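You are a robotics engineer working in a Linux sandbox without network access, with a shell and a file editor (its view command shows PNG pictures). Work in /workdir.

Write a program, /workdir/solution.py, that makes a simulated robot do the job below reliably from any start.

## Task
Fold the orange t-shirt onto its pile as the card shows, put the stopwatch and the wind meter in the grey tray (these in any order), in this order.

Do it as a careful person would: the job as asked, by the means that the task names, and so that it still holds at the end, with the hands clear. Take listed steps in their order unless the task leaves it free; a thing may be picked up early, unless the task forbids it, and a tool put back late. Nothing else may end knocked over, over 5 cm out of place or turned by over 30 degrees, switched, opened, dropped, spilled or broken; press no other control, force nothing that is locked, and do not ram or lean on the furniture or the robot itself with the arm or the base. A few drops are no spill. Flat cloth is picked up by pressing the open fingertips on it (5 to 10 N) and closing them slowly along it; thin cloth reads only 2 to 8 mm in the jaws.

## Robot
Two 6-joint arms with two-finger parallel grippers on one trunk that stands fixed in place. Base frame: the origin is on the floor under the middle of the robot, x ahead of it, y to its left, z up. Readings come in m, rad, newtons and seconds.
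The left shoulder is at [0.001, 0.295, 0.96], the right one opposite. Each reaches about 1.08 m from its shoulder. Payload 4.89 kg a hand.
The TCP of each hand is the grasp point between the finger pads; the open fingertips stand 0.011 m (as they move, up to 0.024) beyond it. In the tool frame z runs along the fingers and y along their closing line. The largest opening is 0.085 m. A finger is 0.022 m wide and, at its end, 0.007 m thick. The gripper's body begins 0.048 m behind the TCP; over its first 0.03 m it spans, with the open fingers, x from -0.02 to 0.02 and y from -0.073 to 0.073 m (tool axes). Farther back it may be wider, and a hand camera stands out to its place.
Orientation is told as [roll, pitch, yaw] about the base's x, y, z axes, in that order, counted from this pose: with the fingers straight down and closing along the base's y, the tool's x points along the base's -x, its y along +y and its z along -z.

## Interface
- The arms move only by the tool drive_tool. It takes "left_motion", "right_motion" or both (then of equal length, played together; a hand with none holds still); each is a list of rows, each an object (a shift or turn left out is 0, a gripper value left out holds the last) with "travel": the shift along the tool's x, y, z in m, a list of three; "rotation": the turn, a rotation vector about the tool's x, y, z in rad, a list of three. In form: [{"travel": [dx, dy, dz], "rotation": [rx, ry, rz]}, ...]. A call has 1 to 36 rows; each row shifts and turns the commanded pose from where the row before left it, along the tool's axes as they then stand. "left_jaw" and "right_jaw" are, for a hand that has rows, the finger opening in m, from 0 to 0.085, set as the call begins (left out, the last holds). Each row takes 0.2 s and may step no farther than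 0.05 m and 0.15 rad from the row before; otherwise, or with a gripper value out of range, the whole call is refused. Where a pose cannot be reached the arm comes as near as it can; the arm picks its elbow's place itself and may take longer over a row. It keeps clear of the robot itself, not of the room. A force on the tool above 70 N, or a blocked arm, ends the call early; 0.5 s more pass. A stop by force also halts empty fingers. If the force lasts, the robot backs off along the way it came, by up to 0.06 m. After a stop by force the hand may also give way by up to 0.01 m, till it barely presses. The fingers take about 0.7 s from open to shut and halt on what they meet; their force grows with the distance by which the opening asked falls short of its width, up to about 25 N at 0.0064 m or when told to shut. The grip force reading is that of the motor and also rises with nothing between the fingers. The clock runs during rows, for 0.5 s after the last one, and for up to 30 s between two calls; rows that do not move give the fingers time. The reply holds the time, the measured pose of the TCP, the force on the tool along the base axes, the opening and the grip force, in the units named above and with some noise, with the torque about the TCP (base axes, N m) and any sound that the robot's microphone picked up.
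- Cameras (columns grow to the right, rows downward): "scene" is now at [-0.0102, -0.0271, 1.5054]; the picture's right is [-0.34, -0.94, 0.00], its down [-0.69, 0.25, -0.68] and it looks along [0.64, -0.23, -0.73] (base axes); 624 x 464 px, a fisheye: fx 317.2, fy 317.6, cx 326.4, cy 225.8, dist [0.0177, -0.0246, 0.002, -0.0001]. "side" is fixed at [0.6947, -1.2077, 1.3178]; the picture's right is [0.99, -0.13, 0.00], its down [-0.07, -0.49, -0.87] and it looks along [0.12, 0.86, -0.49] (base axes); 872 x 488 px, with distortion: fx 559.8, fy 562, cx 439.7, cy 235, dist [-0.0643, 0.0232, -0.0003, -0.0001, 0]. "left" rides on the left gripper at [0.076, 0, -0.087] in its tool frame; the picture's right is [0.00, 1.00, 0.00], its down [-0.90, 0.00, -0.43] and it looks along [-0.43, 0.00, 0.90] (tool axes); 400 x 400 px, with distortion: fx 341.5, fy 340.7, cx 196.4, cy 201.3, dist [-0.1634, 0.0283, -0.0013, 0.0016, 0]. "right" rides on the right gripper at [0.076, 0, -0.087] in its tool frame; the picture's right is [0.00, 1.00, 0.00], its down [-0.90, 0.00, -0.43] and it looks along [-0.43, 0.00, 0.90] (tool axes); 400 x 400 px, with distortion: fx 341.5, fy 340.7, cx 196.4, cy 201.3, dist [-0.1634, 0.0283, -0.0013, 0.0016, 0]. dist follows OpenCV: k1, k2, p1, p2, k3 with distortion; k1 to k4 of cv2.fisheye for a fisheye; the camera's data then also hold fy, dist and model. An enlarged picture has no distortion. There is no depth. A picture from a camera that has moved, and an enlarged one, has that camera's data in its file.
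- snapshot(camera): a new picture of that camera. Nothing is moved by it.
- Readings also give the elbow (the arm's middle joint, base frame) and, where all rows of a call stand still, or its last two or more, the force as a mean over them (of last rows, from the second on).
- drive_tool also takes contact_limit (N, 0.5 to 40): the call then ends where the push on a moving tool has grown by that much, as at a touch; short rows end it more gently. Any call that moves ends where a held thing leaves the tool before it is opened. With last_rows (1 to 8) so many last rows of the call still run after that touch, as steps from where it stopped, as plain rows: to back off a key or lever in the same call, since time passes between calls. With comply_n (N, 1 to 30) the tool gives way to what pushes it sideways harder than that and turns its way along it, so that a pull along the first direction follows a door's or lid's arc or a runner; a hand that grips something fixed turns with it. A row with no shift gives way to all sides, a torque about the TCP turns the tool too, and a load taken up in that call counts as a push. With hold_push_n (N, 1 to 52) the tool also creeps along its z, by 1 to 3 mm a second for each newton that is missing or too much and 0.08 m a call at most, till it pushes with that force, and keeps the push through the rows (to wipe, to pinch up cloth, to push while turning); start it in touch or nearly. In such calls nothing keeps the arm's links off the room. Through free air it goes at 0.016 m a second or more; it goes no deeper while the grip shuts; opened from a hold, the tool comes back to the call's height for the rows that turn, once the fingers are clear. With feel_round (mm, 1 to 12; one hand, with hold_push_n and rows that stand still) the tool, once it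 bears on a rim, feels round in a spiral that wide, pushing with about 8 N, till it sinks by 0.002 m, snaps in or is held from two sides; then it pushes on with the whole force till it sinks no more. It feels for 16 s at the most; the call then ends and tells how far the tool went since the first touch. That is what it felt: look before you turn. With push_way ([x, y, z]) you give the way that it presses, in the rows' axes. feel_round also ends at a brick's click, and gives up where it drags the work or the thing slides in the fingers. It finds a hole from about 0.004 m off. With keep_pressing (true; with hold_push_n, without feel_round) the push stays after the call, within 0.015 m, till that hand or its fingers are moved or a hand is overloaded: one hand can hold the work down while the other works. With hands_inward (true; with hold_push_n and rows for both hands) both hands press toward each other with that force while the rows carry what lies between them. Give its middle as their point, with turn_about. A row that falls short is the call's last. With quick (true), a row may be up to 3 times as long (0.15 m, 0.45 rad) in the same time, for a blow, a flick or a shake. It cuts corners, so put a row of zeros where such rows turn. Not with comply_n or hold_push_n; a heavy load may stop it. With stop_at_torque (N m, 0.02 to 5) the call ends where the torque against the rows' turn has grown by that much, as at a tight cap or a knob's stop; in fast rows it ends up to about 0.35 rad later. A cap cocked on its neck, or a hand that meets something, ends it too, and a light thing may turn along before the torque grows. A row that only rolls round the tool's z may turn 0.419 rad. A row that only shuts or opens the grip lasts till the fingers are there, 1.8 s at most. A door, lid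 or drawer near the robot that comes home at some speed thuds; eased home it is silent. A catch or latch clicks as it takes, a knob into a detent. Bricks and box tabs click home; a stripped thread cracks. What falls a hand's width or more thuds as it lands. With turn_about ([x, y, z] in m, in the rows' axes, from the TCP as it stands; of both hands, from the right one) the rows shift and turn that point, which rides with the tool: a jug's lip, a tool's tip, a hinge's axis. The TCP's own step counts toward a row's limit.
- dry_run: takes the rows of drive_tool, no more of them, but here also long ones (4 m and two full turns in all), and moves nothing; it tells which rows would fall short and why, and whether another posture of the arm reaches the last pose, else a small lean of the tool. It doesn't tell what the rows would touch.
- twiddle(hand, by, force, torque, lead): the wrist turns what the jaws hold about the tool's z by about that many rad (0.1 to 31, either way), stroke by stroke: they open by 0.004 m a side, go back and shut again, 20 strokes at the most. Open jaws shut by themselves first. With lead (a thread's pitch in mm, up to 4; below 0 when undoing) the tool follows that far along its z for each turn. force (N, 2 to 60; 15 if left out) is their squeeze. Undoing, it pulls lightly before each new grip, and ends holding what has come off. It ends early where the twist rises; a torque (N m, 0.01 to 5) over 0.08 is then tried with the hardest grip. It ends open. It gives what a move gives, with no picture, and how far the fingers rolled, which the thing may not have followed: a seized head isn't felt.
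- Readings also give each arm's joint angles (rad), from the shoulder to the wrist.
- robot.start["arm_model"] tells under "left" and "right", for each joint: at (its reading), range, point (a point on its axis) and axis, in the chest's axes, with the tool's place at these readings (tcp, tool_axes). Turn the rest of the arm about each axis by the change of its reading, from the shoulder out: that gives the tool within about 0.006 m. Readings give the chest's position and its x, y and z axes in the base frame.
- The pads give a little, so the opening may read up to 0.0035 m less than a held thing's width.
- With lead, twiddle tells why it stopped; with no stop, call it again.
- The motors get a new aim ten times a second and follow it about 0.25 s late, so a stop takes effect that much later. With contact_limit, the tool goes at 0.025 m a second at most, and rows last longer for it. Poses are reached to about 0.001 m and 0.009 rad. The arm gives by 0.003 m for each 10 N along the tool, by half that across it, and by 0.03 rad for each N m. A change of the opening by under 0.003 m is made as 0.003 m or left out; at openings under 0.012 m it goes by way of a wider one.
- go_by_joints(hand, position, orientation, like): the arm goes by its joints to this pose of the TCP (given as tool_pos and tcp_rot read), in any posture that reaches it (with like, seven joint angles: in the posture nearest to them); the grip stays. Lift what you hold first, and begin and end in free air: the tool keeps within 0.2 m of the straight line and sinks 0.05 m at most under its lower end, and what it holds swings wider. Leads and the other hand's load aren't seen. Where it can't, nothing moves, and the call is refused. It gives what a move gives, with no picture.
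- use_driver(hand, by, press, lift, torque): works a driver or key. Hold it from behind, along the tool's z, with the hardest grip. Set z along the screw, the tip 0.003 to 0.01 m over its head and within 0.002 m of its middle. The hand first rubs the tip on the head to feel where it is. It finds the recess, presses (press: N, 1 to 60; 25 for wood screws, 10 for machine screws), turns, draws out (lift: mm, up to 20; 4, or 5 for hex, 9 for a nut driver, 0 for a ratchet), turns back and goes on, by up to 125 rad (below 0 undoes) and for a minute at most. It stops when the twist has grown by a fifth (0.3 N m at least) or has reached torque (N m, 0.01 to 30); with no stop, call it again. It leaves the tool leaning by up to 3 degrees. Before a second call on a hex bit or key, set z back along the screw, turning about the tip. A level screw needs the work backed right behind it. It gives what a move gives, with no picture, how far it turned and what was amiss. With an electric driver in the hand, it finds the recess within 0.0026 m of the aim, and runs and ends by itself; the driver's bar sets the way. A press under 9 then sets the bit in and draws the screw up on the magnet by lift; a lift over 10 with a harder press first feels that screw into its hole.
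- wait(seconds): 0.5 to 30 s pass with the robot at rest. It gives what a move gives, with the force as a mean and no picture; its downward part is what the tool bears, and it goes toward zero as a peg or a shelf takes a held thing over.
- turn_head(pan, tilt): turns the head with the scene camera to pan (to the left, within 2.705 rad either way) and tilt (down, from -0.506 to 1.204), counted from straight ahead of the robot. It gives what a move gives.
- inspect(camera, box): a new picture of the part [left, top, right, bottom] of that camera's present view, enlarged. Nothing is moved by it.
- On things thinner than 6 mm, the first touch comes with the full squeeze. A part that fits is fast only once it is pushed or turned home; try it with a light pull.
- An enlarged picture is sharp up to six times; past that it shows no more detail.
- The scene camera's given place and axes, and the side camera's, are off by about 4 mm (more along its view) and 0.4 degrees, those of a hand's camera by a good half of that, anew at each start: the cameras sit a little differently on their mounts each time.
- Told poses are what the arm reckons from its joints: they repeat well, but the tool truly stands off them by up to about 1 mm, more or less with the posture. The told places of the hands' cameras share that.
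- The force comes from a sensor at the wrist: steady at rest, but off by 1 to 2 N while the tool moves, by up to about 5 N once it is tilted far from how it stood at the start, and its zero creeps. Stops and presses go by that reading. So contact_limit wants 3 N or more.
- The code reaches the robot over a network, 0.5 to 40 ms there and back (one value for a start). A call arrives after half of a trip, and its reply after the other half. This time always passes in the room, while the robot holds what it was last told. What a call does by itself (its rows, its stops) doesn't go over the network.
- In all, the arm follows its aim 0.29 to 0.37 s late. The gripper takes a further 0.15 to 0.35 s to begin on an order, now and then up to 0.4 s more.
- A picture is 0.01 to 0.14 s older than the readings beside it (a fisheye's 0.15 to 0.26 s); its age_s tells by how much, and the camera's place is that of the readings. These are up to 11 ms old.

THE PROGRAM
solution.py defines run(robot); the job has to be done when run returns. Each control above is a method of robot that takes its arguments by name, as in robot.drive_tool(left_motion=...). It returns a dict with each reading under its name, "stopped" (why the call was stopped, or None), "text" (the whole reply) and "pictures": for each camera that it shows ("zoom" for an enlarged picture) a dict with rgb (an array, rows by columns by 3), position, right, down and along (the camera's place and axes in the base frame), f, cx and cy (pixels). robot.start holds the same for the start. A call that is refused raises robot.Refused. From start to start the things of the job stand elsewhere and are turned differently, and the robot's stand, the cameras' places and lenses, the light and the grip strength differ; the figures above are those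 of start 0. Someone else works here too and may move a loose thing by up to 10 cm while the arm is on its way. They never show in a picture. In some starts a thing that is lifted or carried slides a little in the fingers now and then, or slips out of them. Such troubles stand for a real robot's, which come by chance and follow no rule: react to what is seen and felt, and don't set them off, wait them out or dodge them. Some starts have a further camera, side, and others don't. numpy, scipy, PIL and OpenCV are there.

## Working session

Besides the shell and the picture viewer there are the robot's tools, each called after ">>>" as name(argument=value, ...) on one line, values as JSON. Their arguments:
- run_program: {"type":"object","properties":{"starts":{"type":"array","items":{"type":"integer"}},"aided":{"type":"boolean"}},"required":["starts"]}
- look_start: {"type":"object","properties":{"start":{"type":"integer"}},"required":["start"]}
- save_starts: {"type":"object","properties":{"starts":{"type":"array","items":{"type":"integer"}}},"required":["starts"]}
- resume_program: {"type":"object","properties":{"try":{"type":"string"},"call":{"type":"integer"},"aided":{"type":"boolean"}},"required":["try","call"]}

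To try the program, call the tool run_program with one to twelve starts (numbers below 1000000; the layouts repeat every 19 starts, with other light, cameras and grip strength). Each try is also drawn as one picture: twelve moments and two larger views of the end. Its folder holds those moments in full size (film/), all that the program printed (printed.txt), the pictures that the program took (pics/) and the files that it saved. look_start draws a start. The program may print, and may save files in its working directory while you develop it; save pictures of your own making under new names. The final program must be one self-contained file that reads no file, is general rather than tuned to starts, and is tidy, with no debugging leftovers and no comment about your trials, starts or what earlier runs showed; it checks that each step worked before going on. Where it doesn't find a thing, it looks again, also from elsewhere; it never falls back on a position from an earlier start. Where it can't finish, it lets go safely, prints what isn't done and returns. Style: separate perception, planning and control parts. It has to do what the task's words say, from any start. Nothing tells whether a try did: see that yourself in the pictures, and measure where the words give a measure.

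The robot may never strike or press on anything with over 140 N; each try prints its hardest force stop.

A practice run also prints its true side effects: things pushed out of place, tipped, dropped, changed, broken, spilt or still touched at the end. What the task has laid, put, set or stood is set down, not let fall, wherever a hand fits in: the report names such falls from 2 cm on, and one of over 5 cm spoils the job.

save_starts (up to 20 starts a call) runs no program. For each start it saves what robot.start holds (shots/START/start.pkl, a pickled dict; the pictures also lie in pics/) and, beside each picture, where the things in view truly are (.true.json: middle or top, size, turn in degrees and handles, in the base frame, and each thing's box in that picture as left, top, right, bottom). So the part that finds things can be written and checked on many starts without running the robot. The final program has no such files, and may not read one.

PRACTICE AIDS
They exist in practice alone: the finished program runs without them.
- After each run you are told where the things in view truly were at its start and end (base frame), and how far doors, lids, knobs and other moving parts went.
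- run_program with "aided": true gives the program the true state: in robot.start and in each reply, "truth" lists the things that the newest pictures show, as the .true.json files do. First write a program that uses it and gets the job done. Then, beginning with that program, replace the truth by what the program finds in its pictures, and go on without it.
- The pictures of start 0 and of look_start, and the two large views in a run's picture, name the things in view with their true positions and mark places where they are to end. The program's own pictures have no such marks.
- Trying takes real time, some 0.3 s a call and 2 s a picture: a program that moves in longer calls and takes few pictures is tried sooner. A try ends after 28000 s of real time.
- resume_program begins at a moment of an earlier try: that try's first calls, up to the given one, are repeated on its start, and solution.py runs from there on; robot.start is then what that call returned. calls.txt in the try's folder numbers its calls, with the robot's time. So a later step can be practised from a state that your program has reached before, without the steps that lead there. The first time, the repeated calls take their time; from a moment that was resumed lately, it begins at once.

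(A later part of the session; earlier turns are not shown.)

View /workdir/runs/016_start11/film.png

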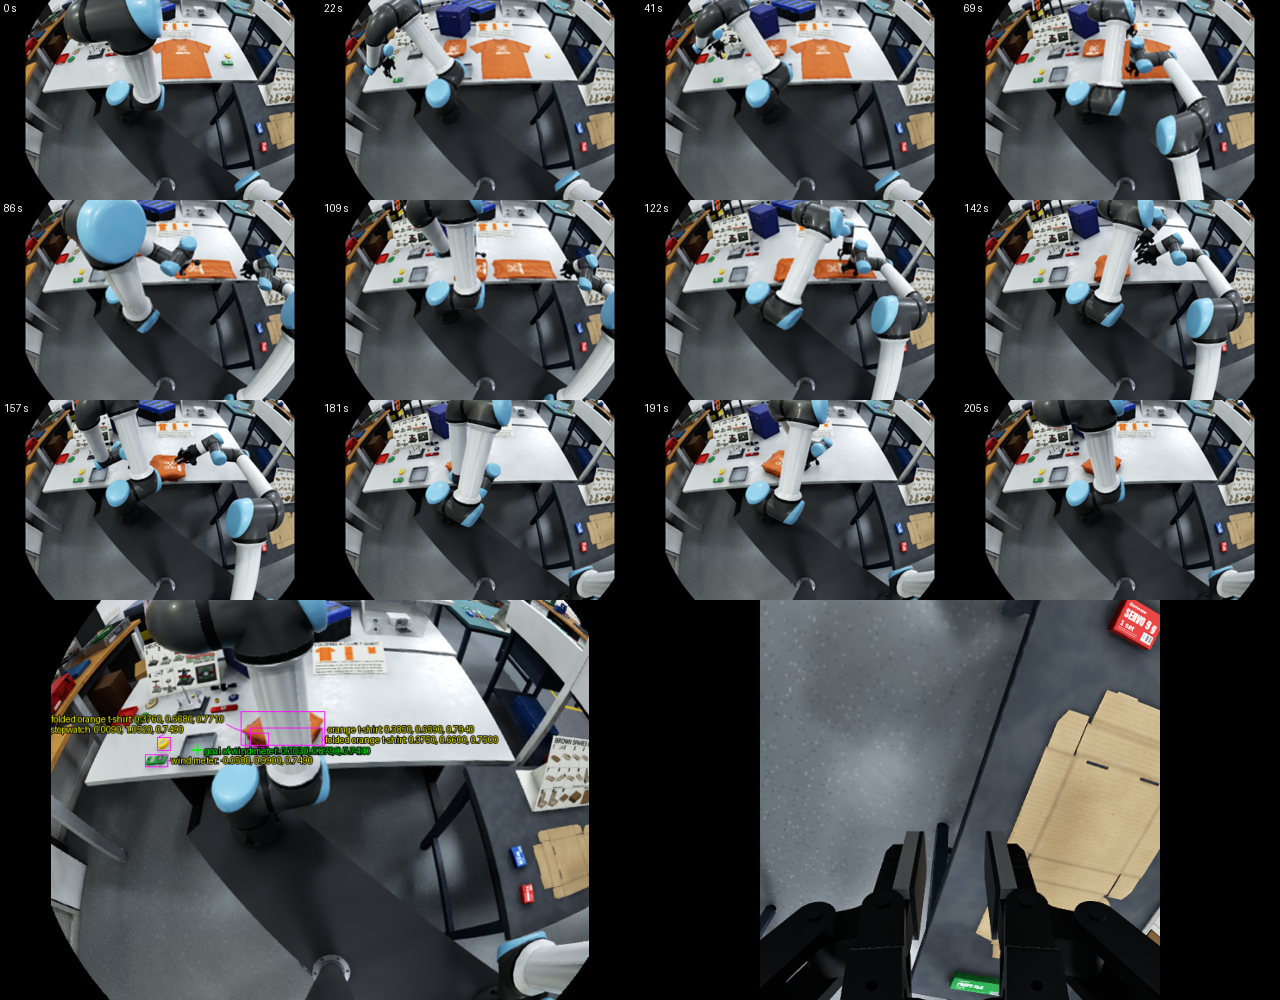

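```bash
cd /workdir && ls && wc -l src/*.py exp/e12.py && cat mk.sh rep.sh && cat src/a_geom.py src/b_see.py
```

```text
dump.py
exp
kin.py
lib.py
lib2.py
lib3.py
mk.sh
mock.py
mock2.py
mock3.py
per.py
pics
rect.py
rep.sh
runs
search.py
sheet.py
shots
solution.py
src
start0
t.py
t2.py
  172 src/a_geom.py
  111 src/b_see.py
  275 src/c_plan.py
  120 src/d_ctrl.py
    1 src/keys.py
  102 src/old_b_see_F.py
  310 src/old_c_plan_F.py
  275 src/old_c_plan_U10.py
  282 src/old_c_plan_U8.py
   28 src/z_dev.py
   92 exp/e12.py
 1768 total
cat src/a_geom.py src/b_see.py src/c_plan.py src/d_ctrl.py src/z_dev.py src/keys.py exp/$1.py > solution.py
r=$1; shift
for k in "$@"; do echo == $k $(grep -E "^set_jaws<pinch" runs/${r}_start$k/log.txt | grep -oE "\|[lr] |op [0-9.]+" | tr -d '|\n' | sed 's/op /=/g;s/ //g;s/\([lr]\)=/ \1=/g'); grep -E "^([A-Z]{4,} |Trouble|[A-Za-z]*Error|[0-9]+ )" runs/${r}_start$k/log.txt | grep -v ^PLAN | cut -c1-220;  grep -E "stopped'|short" runs/${r}_start$k/log.txt | sed 's/F\[[^]]*\]//g' | cut -c1-230; done
import itertools

import cv2
import numpy as np
from scipy.optimize import least_squares
from scipy.spatial import cKDTree
from scipy.spatial.transform import Rotation

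HANDS = ("left", "right")
UP = np.array([0.0, 0.0, 1.0])
TOOL_DOWN = np.diag([-1.0, 1.0, -1.0])
TIP = 0.024                      # shut fingertips beyond the TCP
FINGER_WIDTH = 0.022
FINGER_THICKNESS = 0.007
WIDE_OPEN = 0.085
CAMERA_PLACE = np.array([0.076, 0.0, -0.087])


class Trouble(Exception):
    """A step did not work and trying again did not help."""


# --------------------------------------------------------------------------
# Geometry and the arms' model
# --------------------------------------------------------------------------

def other(hand):
    return HANDS[hand == "left"]


def dot(a, b):
    return (a * b).sum(-1)


def unit(a):
    a = np.asarray(a, float)
    return a / np.linalg.norm(a, axis=-1, keepdims=True)


def flat(a):
    return np.asarray(a, float) * [1, 1, 0]


def left_of(a):
    return np.cross(UP, a)


def heading(a):
    return np.arctan2(a[..., 1], a[..., 0])


def direction(angle):
    angle = np.asarray(angle, float)
    return np.stack([np.cos(angle), np.sin(angle), 0 * angle], -1)


def wrap(angle):
    return (angle + np.pi) % (2 * np.pi) - np.pi


class Frame:
    """A level frame on the table: a point and a direction ahead."""

    def __init__(self, origin, angle):
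        self.origin, self.angle = np.array(origin, float), float(angle)
        self.ahead = direction(self.angle)
        self.left = left_of(self.ahead)

    def at(self, ahead, left=0.0, up=0.0):
        return self.origin + ahead * self.ahead + left * self.left + up * UP

    def local(self, points):
        offset = np.asarray(points) - self.origin
        return np.stack([offset @ self.ahead, offset @ self.left], -1)

    def moved(self, ahead=0.0, left=0.0, turn=0.0):
        return Frame(self.at(ahead, left), self.angle + turn)


def grip_frame(line, lean=0.0, pitch=0.0, flip=1):
    """Tool axes for fingers that close across the level `line`.

    `pitch` tips the fingers along the line, `lean` to its left; `flip` turns
    the hand by half a turn about them.
    """
    lean = np.asarray(lean, float)[..., None]
    pitch = np.asarray(pitch, float)[..., None]
    side = left_of(line)
    y = (side * np.cos(lean) + UP * np.sin(lean)) * flip
    z = (side * np.sin(lean) - UP * np.cos(lean)) * np.cos(pitch) + line * np.sin(pitch)
    y = np.broadcast_to(y, z.shape)
    return np.stack([np.cross(y, z), y, z], -1)


def tip_length(opening):
    """How far the fingertips stand beyond the TCP at this opening."""
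    return 0.0245 - 0.0135 * (opening / WIDE_OPEN) ** 2.2


def tip_pose(tip, axes, opening=0.0):
    """The pose that puts the point between the fingertips at `tip`."""
    return tip - tip_length(opening) * axes[:, 2], axes


def tip_sag(axes, opening):
    """How far the lowest fingertip corner lies under the point between the tips."""
    return abs(axes[2, 0]) * FINGER_WIDTH / 2 + abs(axes[2, 1]) * (opening / 2 + FINGER_THICKNESS)


class Arm:
    """Closed-form model of one arm (elbow up), with its links as capsules."""

    RADII = np.array([0.06, 0.062, 0.045, 0.045, 0.045, 0.045, 0.028, 0.022, 0.014])

    def __init__(self, model, chest):
        points, axes = np.array(model["point"]), np.array(model["axis"])
        normal = axes[1]
        self.base = points[0] + chest
        self.sign = -np.sign(axes[0][2])
        self.upper = np.linalg.norm(np.cross(points[3] - points[1], normal))
        self.fore = np.linalg.norm(np.cross(points[4] - points[3], normal))
        self.wrist_offset = (points[5] - points[0]) @ normal
        self.upper_offset = (points[1] - points[0]) @ normal
        self.wrist = abs((points[6] - points[5]) @ axes[5])
        self.tool = abs((np.array(model["tcp"]) - points[5]) @ axes[6])
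        self.roll_limit = min(np.abs(model["range"][6]).min(), np.pi) - 0.12

    def solve(self, p, axes):
        """Spare reach outward and inward, the two last joint angles and the links at the given poses."""
        p = np.broadcast_to(p, axes.shape[:-1])
        x, y, z = axes[..., 0], axes[..., 1], axes[..., 2]
        centre = p - self.tool * z
        out = centre - self.base
        radius = np.hypot(out[..., 0], out[..., 1])
        ahead = direction(heading(out) - np.arcsin(np.clip(self.wrist_offset / radius, -1, 1)))
        side = left_of(ahead)
        link = unit(np.cross(z, side))
        wrist2 = centre - self.wrist * link
        wrist1 = wrist2 - self.wrist_offset * side
        far, high = dot(wrist1 - self.base, ahead), (wrist1 - self.base)[..., 2]
        span = np.hypot(far, high)
        bend = np.arccos(np.clip((span**2 - self.upper**2 - self.fore**2) / (2 * self.upper * self.fore), -1, 1))
        rise = np.arctan2(far, high) - np.arctan2(self.fore * np.sin(bend), self.upper + self.fore * np.cos(bend))
        elbow = self.base + self.upper * (np.sin(rise)[..., None] * ahead + np.cos(rise)[..., None] * UP)
        shift = self.upper_offset * side
        links = [(self.base + shift, elbow + shift), (elbow + 1.1 * shift, elbow), (elbow, wrist1),
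                 (wrist1 - 0.02 * np.sign(self.wrist_offset) * side, wrist2), (wrist2 - 0.02 * link, centre),
                 (centre - 0.02 * z, p - 0.125 * z), (p - 0.075 * z - 0.035 * y, p - 0.075 * z + 0.035 * y),
                 (p - 0.11 * z, p - 0.095 * z + 0.078 * x), (p - 0.07 * z, p)]
        return {"reach": self.upper + self.fore - span,
                "room": span - 0.18,
                "swing": np.arcsin(np.clip(dot(z, side), -1, 1)),
                "roll": np.arctan2(-dot(y, link), -dot(x, link)),
                "links": np.stack([np.stack(ends, -2) for ends in links], -3)}


def gap(state_a, state_b):
    """The least distance between the two arms."""
    a, b = state_a["links"], state_b["links"]
    along = np.linspace(0, 1, 7)[:, None]
    points = (a[..., :1, :] + (a[..., 1:, :] - a[..., :1, :]) * along)[..., :, None, :, :]
    start = b[..., None, :, :1, :]
    axis = b[..., None, :, 1:, :] - start
    foot = np.clip(dot(points - start, axis) / dot(axis, axis), 0, 1)[..., None]
    distance = np.linalg.norm(points - start - foot * axis, axis=-1).min(-1)
    return (distance - Arm.RADII[:, None] - Arm.RADII).min((-1, -2))


def lowest(state):
    """The height of the arm's lowest part, the fingers apart."""
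    return (state["links"][..., :-1, :, 2].min(-1) - Arm.RADII[:-1]).min(-1)


# --------------------------------------------------------------------------
# Perception
# --------------------------------------------------------------------------

def project(picture, points):
    """The pixels at which a picture shows points of the base frame."""
    offset = points - np.asarray(picture["position"])
    depth = np.maximum(offset @ np.asarray(picture["along"]), 1e-3)
    x, y = offset @ np.asarray(picture["right"]) / depth, offset @ np.asarray(picture["down"]) / depth
    k = picture.get("dist")
    if k is not None and picture.get("model") == "fisheye":
        radius = np.hypot(x, y) + 1e-9
        angle = np.arctan(radius)
        scale = angle * np.polyval([*k[3::-1], 1], angle**2) / radius
        x, y = x * scale, y * scale
    elif k is not None:
        square = np.minimum(x * x + y * y, 1.5)
        scale = 1 + k[0] * square + k[1] * square**2 + k[4] * square**3
        x, y = (x * scale + 2 * k[2] * x * y + k[3] * (square + 2 * x * x),
                y * scale + k[2] * (square + 2 * y * y) + 2 * k[3] * x * y)
    return picture["f"] * x + picture["cx"], picture.get("fy", picture["f"]) * y + picture["cy"]


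class TopView:
    """A picture redrawn as a map of the level plane through `centre`."""

    def __init__(self, picture, centre, half, cell=0.0015):
        steps = np.arange(-half, half, cell)
        x, y = np.meshgrid(centre[0] - steps, centre[1] - steps, indexing="ij")
        self.points, self.cell = np.stack([x, y, np.full_like(x, centre[2])], -1), cell
        column, row = (a.astype("f4") for a in project(picture, self.points))
        self.rgb = cv2.remap(np.ascontiguousarray(picture["rgb"]), column, row, cv2.INTER_LINEAR)

    def outline(self, mask):
        contours = cv2.findContours(mask.astype("u1"), cv2.RETR_EXTERNAL, cv2.CHAIN_APPROX_NONE)[0]
        pixels = max(contours, key=len)[:, 0]
        return self.points[pixels[:, 1], pixels[:, 0]]


def is_orange(rgb):
    red, green, blue = np.moveaxis(rgb.astype(float), -1, 0)
    return (red - blue > 0.22 * (red + green + blue)) & (red > 60) & (green < 0.75 * red)


def cloth_outline(picture, centre, half):
    """The outline of the orange cloth that lies about `centre`."""
    view = TopView(picture, centre, half)
    mask = cv2.morphologyEx(is_orange(view.rgb).astype("u1"), cv2.MORPH_OPEN, np.ones((3, 3)))
    count, labels, stats, middles = cv2.connectedComponentsWithStats(mask)
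    if count < 2:
        raise Trouble("the shirt is not where it was left")
    distance = np.linalg.norm(middles[1:] - len(mask) / 2, axis=1) * view.cell
    return view.outline(labels == 1 + np.argmax(stats[1:, cv2.CC_STAT_AREA] * np.exp(-distance / 0.1)))


def fit_line(frame, points):
    """The frame turned and shifted sideways so that it runs along most of the points."""
    local = frame.local(points)
    if len(local) < 10:
        raise Trouble("an edge of the shirt is not in sight")
    keep = np.ones(len(local), bool)
    for _ in range(4):
        slope, offset = np.polyfit(*local[keep].T, 1)
        miss = np.abs(local[:, 1] - slope * local[:, 0] - offset)
        keep = miss <= max(np.percentile(miss, 70), 0.002)
    return frame.moved(0, offset, np.arctan(slope))


def fit_box(outline, angle):
    """A frame at the middle of a folded shape's near end, with its length and width."""
    def misfit(trial):
        local = Frame(outline[0], trial).local(outline)
        edges = np.percentile(local, [4, 96], axis=0)
        return np.minimum(np.abs(local[:, None] - edges).min((1, 2)), 0.012).mean()

    frame = Frame(outline[0], min(angle + np.radians(np.arange(-25, 25, 0.25)), key=misfit))
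    local = frame.local(outline)
    low, high = np.percentile(local, [4, 96], axis=0)
    x, y = (local - (low + high) / 2).T
    sides, ends = np.abs(x) < 0.4 * (high - low)[0], np.abs(y) < 0.4 * (high - low)[1]
    right, left = np.median(local[sides & (y < 0), 1]), np.median(local[sides & (y > 0), 1])
    near, far = np.median(local[ends & (x < 0), 0]), np.percentile(local[ends & (x > 0), 0], 92)
    return frame.moved(near, (left + right) / 2), far - near, left - right


def print_points(picture, centre, half):
    """The points of the white print on the orange cloth that lies about `centre`."""
    view = TopView(picture, centre, half)
    orange = is_orange(view.rgb).astype("u1")
    cloth = cv2.erode(cv2.morphologyEx(orange, cv2.MORPH_CLOSE, np.ones((13, 13))), np.ones((5, 5)))
    blue = view.rgb[..., 2].astype(float)
    base = np.median(blue[orange > 0])
    return view.points[(cloth > 0) & (blue > base + 0.5 * (np.percentile(blue[cloth > 0], 99) - base))]


def match_print(marks, points, guess):
    """The frame in which the points seen lie as the known `marks` do."""
    tree = cKDTree(marks)

    def misses(x):
        return tree.query(Frame(guess.at(x[0], x[1]), guess.angle + x[2]).local(points[::2]))[0]

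    best = None
    for turn in np.radians([-16, -8, 0, 8, 16]):
        frame = Frame(guess.origin, guess.angle + turn)
        shift = guess.local(np.median(points, 0) - frame.at(*np.median(marks, 0)) + guess.origin)
        fit = least_squares(misses, [*shift, turn], loss="cauchy", f_scale=0.002, x_scale=[0.01, 0.01, 0.1], diff_step=None)
        if best is None or fit.cost < best.cost:
            best = fit
    return Frame(guess.at(*best.x[:2]), guess.angle + best.x[2]), np.mean(best.fun < 0.002)
```

```bash
cd /workdir && cat src/c_plan.py src/d_ctrl.py
```

```text
# --------------------------------------------------------------------------
# Planning
# --------------------------------------------------------------------------

ARM_GAP = 0.035
PINCH_PITCH = 0.44               # the most that a pinching hand may be tipped
FOLD_WIDTH = 0.194


class Track:
    """The way of one hand's fingertips, with the tilts wanted and how much each matters."""

    def __init__(self, tips, line, lean=0.0, pitch=0.0, firm_lean=0.5, firm_pitch=0.3, steady=(1.5, 1.5)):
        self.tips, self.steady = np.array(tips, float), steady
        count = len(self.tips)
        self.line = np.broadcast_to(line, (count, 3)).copy()
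        self.want = np.array([np.broadcast_to(v, count) for v in (lean, pitch)], float)
        self.firm = np.array([np.broadcast_to(v, count) for v in (firm_lean, firm_pitch)], float)


class Plan:
    """Poses for each hand at each key of a motion."""

    def __init__(self, tracks, axes, cost, slack):
        self.tips = {h: tracks[h].tips for h in tracks}
        self.axes, self.cost, self.slack = axes, cost, slack
        self.first = None

    def poses(self, start, stop=None):
        return {h: [tip_pose(*key) for key in zip(self.tips[h][start:stop], self.axes[h][start:stop])]
                for h in self.tips}


def fit_tilts(arms, tracks, flips, floor, pinches, steps):
    """Tilt the hands as little as will keep them in reach, off the table and apart.

    The first `pinches` keys are pinches. With two of them, the hands are
    taken to come one after the other, so they may overlap at key 0.
    """
    hands = list(tracks)
    want = np.array([tracks[h].want for h in hands])
    firm = np.array([tracks[h].firm for h in hands])
    steady = np.array([tracks[h].steady for h in hands])[..., None]

    def evaluate(x):
        tilts = x.reshape(x.shape[:-1] + want.shape)
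        axes, states, slack = {}, {}, []
        for i, h in enumerate(hands):
            lean, pitch = tilts[..., i, 0, :], tilts[..., i, 1, :]
            axes[h] = grip_frame(tracks[h].line, lean, pitch, flips[h])
            state = states[h] = arms[h].solve(tracks[h].tips - TIP * axes[h][..., 2], axes[h])
            slack += [state["reach"] - 0.012, state["room"], lowest(state) - floor,
                      0.1 * (arms[h].roll_limit - np.abs(np.unwrap(state["roll"]))),
                      0.1 * (1.25 - np.abs(state["swing"])),
                      0.1 * (PINCH_PITCH - np.abs(pitch[..., :pinches]))]
        if len(hands) == 2:
            slack.append((gap(*states.values()) - ARM_GAP)[..., max(pinches - 1, 0):])
        return tilts - want, axes, np.concatenate(slack, -1)

    def residuals(x):
        off, _, slack = evaluate(x)
        shape = x.shape[:-1] + (-1,)
        return np.concatenate([300 * np.minimum(slack, 0), (firm * off).reshape(shape),
                               (steady * np.diff(off)).reshape(shape)], -1)

    def jacobian(x):
        values = residuals(np.vstack([x, x + 1e-4 * np.eye(len(x))]))
        return (values[1:] - values[0]).T / 1e-4

    x = want.ravel()
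    if steps:
        x = least_squares(residuals, x, jacobian, max_nfev=steps, ftol=2e-3).x
    _, axes, slack = evaluate(x)
    plan = Plan(tracks, axes, 0.5 * (residuals(x) ** 2).sum(), slack.min())
    plan.tilts, plan.flips = x.reshape(want.shape), flips
    return plan


def best_plan(arms, choices, floor, pinches=2):
    """The cheapest plan among several sets of tracks, each hand turned either way round.

    A choice is (tracks, first). With two hands, key 0 is the pinch of the hand
    `first` and key 1 that of the other, for which the first may lean aside.
    """
    trials = []
    for tracks, first in choices:
        usable = []
        for h, track in tracks.items():
            alone = [fit_tilts(arms, {h: track}, {h: flip}, floor, pinches, 8) for flip in (1, -1)]
            least = min(plan.cost for plan in alone)
            usable.append([plan.flips[h] for plan in alone if plan.cost < 2 * least + 1])
        for flips in itertools.product(*usable):
            flips = dict(zip(tracks, flips))
            trials.append((fit_tilts(arms, tracks, flips, floor, pinches, 6).cost, tracks, flips, first))
    trials.sort(key=lambda trial: trial[0])
    plans = []
    for _, tracks, flips, first in trials[:3]:
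        plans.append(fit_tilts(arms, tracks, flips, floor, pinches, 40))
        plans[-1].first = first
        if plans[-1].cost < 0.3:
            break
    return min(plans, key=lambda plan: plan.cost)


def after_pinch(tracks, first):
    """Prefix the tracks with the key at which the hand `first` pinches alone."""
    out = {}
    for h, track in tracks.items():
        keys = np.r_[0, np.arange(len(track.tips))]
        out[h] = Track(track.tips[keys], track.line[keys], *track.want[:, keys], *track.firm[:, keys])
        out[h].want[0, :2] = 0
        out[h].firm[0, :2] = 20, (0.6 if h == first else 20)
    return out, first


def reach_along(arm, start, way, limit):
    """How far from `start` along the level `way` the hand stays within `limit` of its shoulder."""
    offset = flat(start - arm.base)
    return np.sqrt(max(limit**2 - (offset @ left_of(way)) ** 2, 0)) - offset @ way


def lift_and_lay(hands, start, goal, span, way, lift, lay):
    """Tracks for two hands that hold a fold line: lift it, carry it and lay it down.

    `start` and `goal` stand midway between the hands and point to the second
    one. `lift` has rows of (share of the carry, height); `lay` has rows of
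    (place, height, lean, firmness), the place counted toward the goal's side `way`.
    """
    progress, rise = np.array(lift, float).T
    place, height, lean, firm = np.array(lay, float).T
    laid = goal.origin + np.outer(way * place, goal.left) + np.outer(height, UP)
    lifted = start.origin + np.outer(progress, flat(laid[0] - start.origin)) + np.outer(rise, UP)
    lines = direction(start.angle + np.r_[progress, np.ones(len(lay))] * wrap(goal.angle - start.angle))
    lean, firm = np.r_[0 * rise, -way * lean], np.r_[0.3 + 0 * rise, firm]
    return {h: Track(np.vstack([lifted, laid]) + sign * span / 2 * lines, lines, lean, 0, firm, 0.25)
            for h, sign in zip(hands, (-1, 1))}


def sides_in_tracks(arms, shirt, strip, side, hem_hand, beyond=0.0, extra=0.0, up=0.0):
    """Lift the shirt by one side's fold line and lay it down in a Z, both sides folded to its back.

    `shirt` and `strip` are frames at the hem's middle, before and after; `side`
    is 1 for the shirt's left fold line as seen from the hem, -1 for its right.
    """
    top_hand = other(hem_hand)
    low = 0.022
    high = min(0.452, reach_along(arms[top_hand], shirt.at(0, side * FOLD_WIDTH / 2), shirt.ahead, 1.012))
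    start, goal = (frame.moved((low + high) / 2, side * FOLD_WIDTH / 2) for frame in (shirt, strip))
    lift = [(0, 0), (0, 0.06), (0.03, 0.15), (0.2, 0.26), (0.45, 0.35), (0.7, 0.39)]
    turn = -FOLD_WIDTH - beyond
    lay = [(0.0, 0.39, 0, 0.4), (-0.035, 0.36, 0, 0.4), (-0.13, 0.275, 0, 0.4), (turn, 0.21 + up, 0, 0.4),
           (turn, 0.185 + up, 0, 0.4), (-0.15, 0.135 + up, 0.15, 0.4), (-0.09, 0.075 + up, 0.3, 0.4),
           (-0.045 + extra, 0.034 + up / 2, 0.45, 0.4), (-0.015 + extra, 0.014, 0.5, 0.4),
           (0.02 + extra, 0.016, 0.5, 0.4), (0.025 + extra, 0.11, 0.3, 0.2)]
    return lift_and_lay((hem_hand, top_hand), start, goal, high - low, side, lift, lay)


def halve_tracks(fold, goal, span, hands, length, depth, inward):
    """Lift the strip by its cross fold till both halves hang, and lay them down with the hem half underneath.

    `fold` and `goal` are frames at the fold's middle that point to the collar, before and after;
    `hands` are those for the strip's right and left edge. The fold lies `depth` deep in the fingers.
    """
    hang = length - depth
    top = goal.origin[2] - fold.origin[2] + hang + 0.04
    keys = [(fold, 0, 0, 0.3, 0), (fold, 0.05, 0, 0.3, 0.2), (fold.moved(-0.02), 0.2, 0, 0.3, 1)]
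    start, end = keys[-1][0], goal.moved(length)
    for share in (0, 0.35, 0.7, 1):
        keys.append((Frame(start.origin + share * flat(end.origin - start.origin),
                           start.angle + share * wrap(end.angle - start.angle)), top, 0, 0.3, 1))
    lay = [(hang, hang, 0.1, 0.3, 1), (0.8 * hang, 0.86 * hang, 0.25, 0.3, 1), (0.5 * hang, 0.58 * hang, 0.5, 0.3, 0.8),
           (0.06, 0.075, 0.7, 0.4, 0.4), (0.02, 0.035, 0.9, 0.5, 0), (0.0, 0.016, 1.0, 0.7, 0),
           (-0.035 - depth, 0.024, 1.0, 0.7, 0), (-0.045 - depth, 0.1, 0.7, 0.2, 0)]
    keys += [(goal.moved(ahead + depth), *rest) for ahead, *rest in lay]
    frames, heights, lean, firm, tipped = zip(*keys)
    return {h: Track([f.at(0, sign * span / 2, z) for f, z in zip(frames, heights)], [f.left for f in frames],
                     -np.array(lean), -sign * inward * np.array(tipped), firm, 0.25) for h, sign in zip(hands, (-1, 1))}


def push_track(frames, half, aside):
    """Open fingertips push the lowest shirt's rear wall, `half` behind its middle, so that it passes through `frames`."""
    back = -half - 0.009
    tips = [frames[0].at(back - 0.025, aside[0], 0.009)] + [f.at(back, y, 0.009) for f, y in zip(frames, aside)]
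    tips += [frames[-1].at(back - 0.03, aside[-1], 0.015), frames[-1].at(back - 0.06, aside[-1], 0.1)]
    return Track(tips, [f.ahead for f in frames[:1] + frames + frames[-1:] * 2], 0, 0.7, 30, 1)


def slide_track(frames, place, angle, height):
    """Open fingertips press on a place of the packet and take it through `frames`."""
    return Track([f.at(*place, height) for f in frames], direction([f.angle + angle for f in frames]),
                 0, 0, 30, 0.4, (1.5, 1.5))


def glide(arm, start, goal, level):
    """Poses from start to goal that keep above `level` and turn the wrist the way it can go."""
    def split(axes):
        axis = np.cross(-UP, axes[:, 2])
        swing = axis / max(np.linalg.norm(axis), 1e-9) * np.arccos(np.clip(-axes[2, 2], -1, 1))
        return swing, heading(-Rotation.from_rotvec(-swing).apply(axes[:, 0]))

    def polar(p):
        return np.array([np.linalg.norm(flat(p - arm.base)), heading(p - arm.base), max(p[2], level)])

    share = np.linspace(0, 1, 11)[:, None]
    before = goal[0] + goal[1][:, 2] * max(level - goal[0][2], 0) / min(goal[1][2, 2], -0.7)
    radius, angle, height = (polar(start[0]) + share * (polar(before) - polar(start[0]))).T
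    (swing0, twist0), (swing1, twist1) = split(start[1]), split(goal[1])
    swings = Rotation.from_rotvec(swing0 + share * (swing1 - swing0))
    options = []
    for extra in (0, -2 * np.pi, 2 * np.pi):
        twists = Rotation.from_rotvec((twist0 + share * (wrap(twist1 - twist0) + extra)) * UP)
        axes = (swings * twists).as_matrix() @ TOOL_DOWN
        points = flat(arm.base) + radius[:, None] * direction(angle) + np.outer(height, UP)
        for _ in range(3):
            state = arm.solve(points, axes)
            points -= np.maximum(0.008 - state["reach"], 0)[:, None] * direction(angle)
            points += np.maximum(-state["room"], 0)[:, None] * (direction(angle) + UP)
        options.append((np.abs(np.unwrap(state["roll"])).max(), points, axes))
    _, points, axes = min(options, key=lambda option: option[0])
    return list(zip(points, axes)) + [goal]


def free_ways(arms, now, goals, rests, level):
    """Ways to `goals` on which the arms keep apart: together, in turn, or by way of `rests`."""
    def schedule(stages):
        ways, at = {h: [] for h in HANDS}, dict(now)
        for stage in stages:
            moves = {h: glide(arms[h], at[h], pose, level) for h, pose in stage.items()}
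            count = len(next(iter(moves.values())))
            for h in HANDS:
                ways[h] += moves.get(h, [at[h]] * count)
            at.update(stage)
        dense = subdivide(now, ways, 0.04, 0.2)
        states = [arms[h].solve(*map(np.array, zip(*dense[h]))) for h in HANDS]
        moving = {h: ways[h] for h in HANDS if any(h in stage for stage in stages)}
        return gap(*states).min(), moving

    ends = {**rests, **goals}
    orders = [[goals]]
    if len(ends) == 2:
        orders += [[ends]] + [[{h: ends[h]}, {other(h): ends[other(h)]}] for h in HANDS]
        orders += [[{h: rests[h]}, {other(h): ends[other(h)]}, {h: ends[h]}] for h in rests]
    orders += [[{h: rests[h]}, {h: goals[h]}] for h in goals if h in rests]
    clear = min(ARM_GAP - 0.006, gap(*(arms[h].solve(*now[h]) for h in HANDS)) - 0.003)
    best = (0.018, None)
    for order in orders:
        least, ways = schedule(order)
        if least >= clear:
            return ways
        best = max(best, (least, ways), key=lambda option: option[0])
    return best[1]


def view_pose(arm, state, centre, height, along=None):
    """A pose from which the hand's camera sees `centre` from `height` above, clear of the fingers.

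    With `along`, the picture's rows run that way.
    """
    out = heading(centre - arm.base)
    if along is None:
        yaws = out + np.radians(np.arange(-90, 91, 15))
    else:
        yaws = heading(along) + np.radians([-100, -90, -80, 80, 90, 100])
    yaw, lean, pitch = (a.ravel() for a in np.meshgrid(yaws, *[np.radians(np.arange(-45, 46, 5))] * 2))
    axes = grip_frame(direction(yaw), lean, pitch)
    sight = axes @ unit([-0.28, 0, 0.96])
    points = centre + sight * height / sight[:, 2:] - axes @ CAMERA_PLACE
    solved = arm.solve(points, axes)
    cost = (np.arccos(-sight[:, 2]) + 0.04 * np.abs(solved["roll"] - state["roll"])
            + 50 * np.maximum(0.02 - np.minimum(solved["reach"], solved["room"]), 0)
            + 10 * np.maximum(np.abs(solved["roll"]) - arm.roll_limit, 0))
    best = np.argmin(cost)
    return points[best], axes[best]


# --------------------------------------------------------------------------
# Control
# --------------------------------------------------------------------------

STILL_ROW = {"travel": [0, 0, 0], "rotation": [0, 0, 0]}


def subdivide(start, keys, step, turn):
    """Equally long lists of poses, one for each hand, with small steps between them."""
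    poses, now = {h: [] for h in keys}, dict(start)
    for targets in zip(*keys.values()):
        goal = dict(zip(keys, targets))
        spin = {h: Rotation.from_matrix(now[h][1].T @ goal[h][1]).as_rotvec() for h in keys}
        size = max(max(np.linalg.norm(goal[h][0] - now[h][0]) / step, np.linalg.norm(spin[h]) / turn) for h in keys)
        count = max(1, int(np.ceil(size)))
        for h in keys:
            for share in np.arange(1, count + 1) / count:
                poses[h].append((now[h][0] + share * (goal[h][0] - now[h][0]),
                                 now[h][1] @ Rotation.from_rotvec(share * spin[h]).as_matrix()))
        now = goal
    return poses


class Hands:
    """Moves the two arms and keeps their latest readings."""

    def __init__(self, robot):
        self.robot = robot
        self.readings = robot.start
        chest = np.array(robot.start["chest position"])
        self.arms = {h: Arm(robot.start["arm_model"][h], chest) for h in HANDS}
        self.table = None

    def pose(self, hand):
        axes = Rotation.from_euler("xyz", self.readings[hand + "_tcp_rot"]).as_matrix() @ TOOL_DOWN
        return np.array(self.readings[hand + "_tool_pos"], float), axes

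    def state(self, hand):
        return self.arms[hand].solve(*self.pose(hand))

    def opening(self, hand):
        return self.readings[hand + "_opening"]

    def tip(self, hand):
        p, axes = self.pose(hand)
        return p + tip_length(self.opening(hand)) * axes[:, 2]

    def drive(self, rows, jaws=None, **options):
        """One call of drive_tool; tells whether it ran to its end."""
        options.update({h + "_motion": rows[h] for h in rows})
        options.update({h + "_jaw": float(opening) for h, opening in (jaws or {}).items()})
        self.readings = self.robot.drive_tool(**options)
        return not self.readings.get("stopped")

    def follow(self, keys, step=0.04, turn=0.13, jaws=None, rest=0, **options):
        """Pass through the poses `keys` of each hand; tells whether nothing stopped the way."""
        poses = subdivide({h: self.pose(h) for h in keys}, keys, step, turn)
        poses = {h: way + way[-1:] * rest for h, way in poses.items()}
        for begin in range(0, len(next(iter(poses.values()))), 36):
            rows = {}
            for h, way in poses.items():
                p, axes = way[begin - 1] if begin else self.pose(h)
                rows[h] = []
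                for q, next_axes in way[begin:begin + 36]:
                    rows[h].append({"travel": (axes.T @ (q - p)).tolist(),
                                    "rotation": Rotation.from_matrix(axes.T @ next_axes).as_rotvec().tolist()})
                    p, axes = q, next_axes
            if not self.drive(rows, None if begin else jaws, **options):
                return False
        return True

    def set_jaws(self, jaws, rows=1, **options):
        return self.drive({h: [STILL_ROW] * rows for h in jaws}, jaws, **options)

    def rest_pose(self, hand):
        arm = self.arms[hand]
        outward = direction(0.5 * np.sign(arm.base[1]))
        return arm.base + 0.42 * outward + 0.15 * UP, grip_frame(outward)

    def travel(self, goals, jaws=None, holding=()):
        """Bring hands to `goals` well above the table; an idle hand makes way if it must."""
        now = {h: self.pose(h) for h in HANDS}
        rests = {h: self.rest_pose(h) for h in HANDS if h not in holding}
        ways = (free_ways(self.arms, now, goals, rests, self.table + 0.13)
                or free_ways(self.arms, now, goals, rests, self.table + 0.06))
        if ways is None:
            raise Trouble("the arms are in each other's way")
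        if not self.follow(ways, 0.049, 0.145, jaws):
            raise Trouble("an arm was stopped on its way: " + self.readings["stopped"])

    def look(self, hand, centre, height, along=None):
        """A picture from the hand's camera, taken from straight above `centre` if it can be."""
        self.travel({hand: view_pose(self.arms[hand], self.state(hand), centre, height, along)}, {hand: WIDE_OPEN})
        return self.robot.snapshot(camera=hand)["pictures"][hand]

    def pinch(self, poses, opening, holding=(), layers=0.003, force=6):
        """Press the open fingertips on the cloth at the (tip, axes) given and close them along it."""
        def at(height):
            return {h: tip_pose(tip + (height + tip_sag(axes, opening)) * UP, axes, opening)
                    for h, (tip, axes) in poses.items()}

        self.travel(at(layers + 0.015), {h: opening for h in poses}, holding)
        self.follow({h: [pose] for h, pose in at(layers).items()})
        if force > 6:
            self.set_jaws({h: opening for h in poses}, 4, hold_push_n=force)
        self.set_jaws({h: 0.0 for h in poses}, 2, hold_push_n=force)
        return {h: self.opening(h) for h in poses}

    def pinch_both(self, plan, opening, layers=0.003, force=6):
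        """The two pinches that begin a plan: at once, or the first hand leaning aside for the second."""
        first, second = plan.first, other(plan.first)
        keys = {h: (plan.tips[h][0], plan.axes[h][int(h == second)]) for h in HANDS}
        aside = plan.axes[first][1]
        if gap(*(self.arms[h].solve(*tip_pose(*keys[h])) for h in HANDS)) > ARM_GAP - 0.004:
            return self.pinch(keys, opening, layers=layers, force=force)
        found = self.pinch({first: keys[first]}, opening, layers=layers, force=force)
        self.follow({first: [tip_pose(plan.tips[first][1] + (layers + 0.005 + tip_sag(aside, 0)) * UP, aside)]})
        return {**found, **self.pinch({second: keys[second]}, opening, [first], layers, force)}
```

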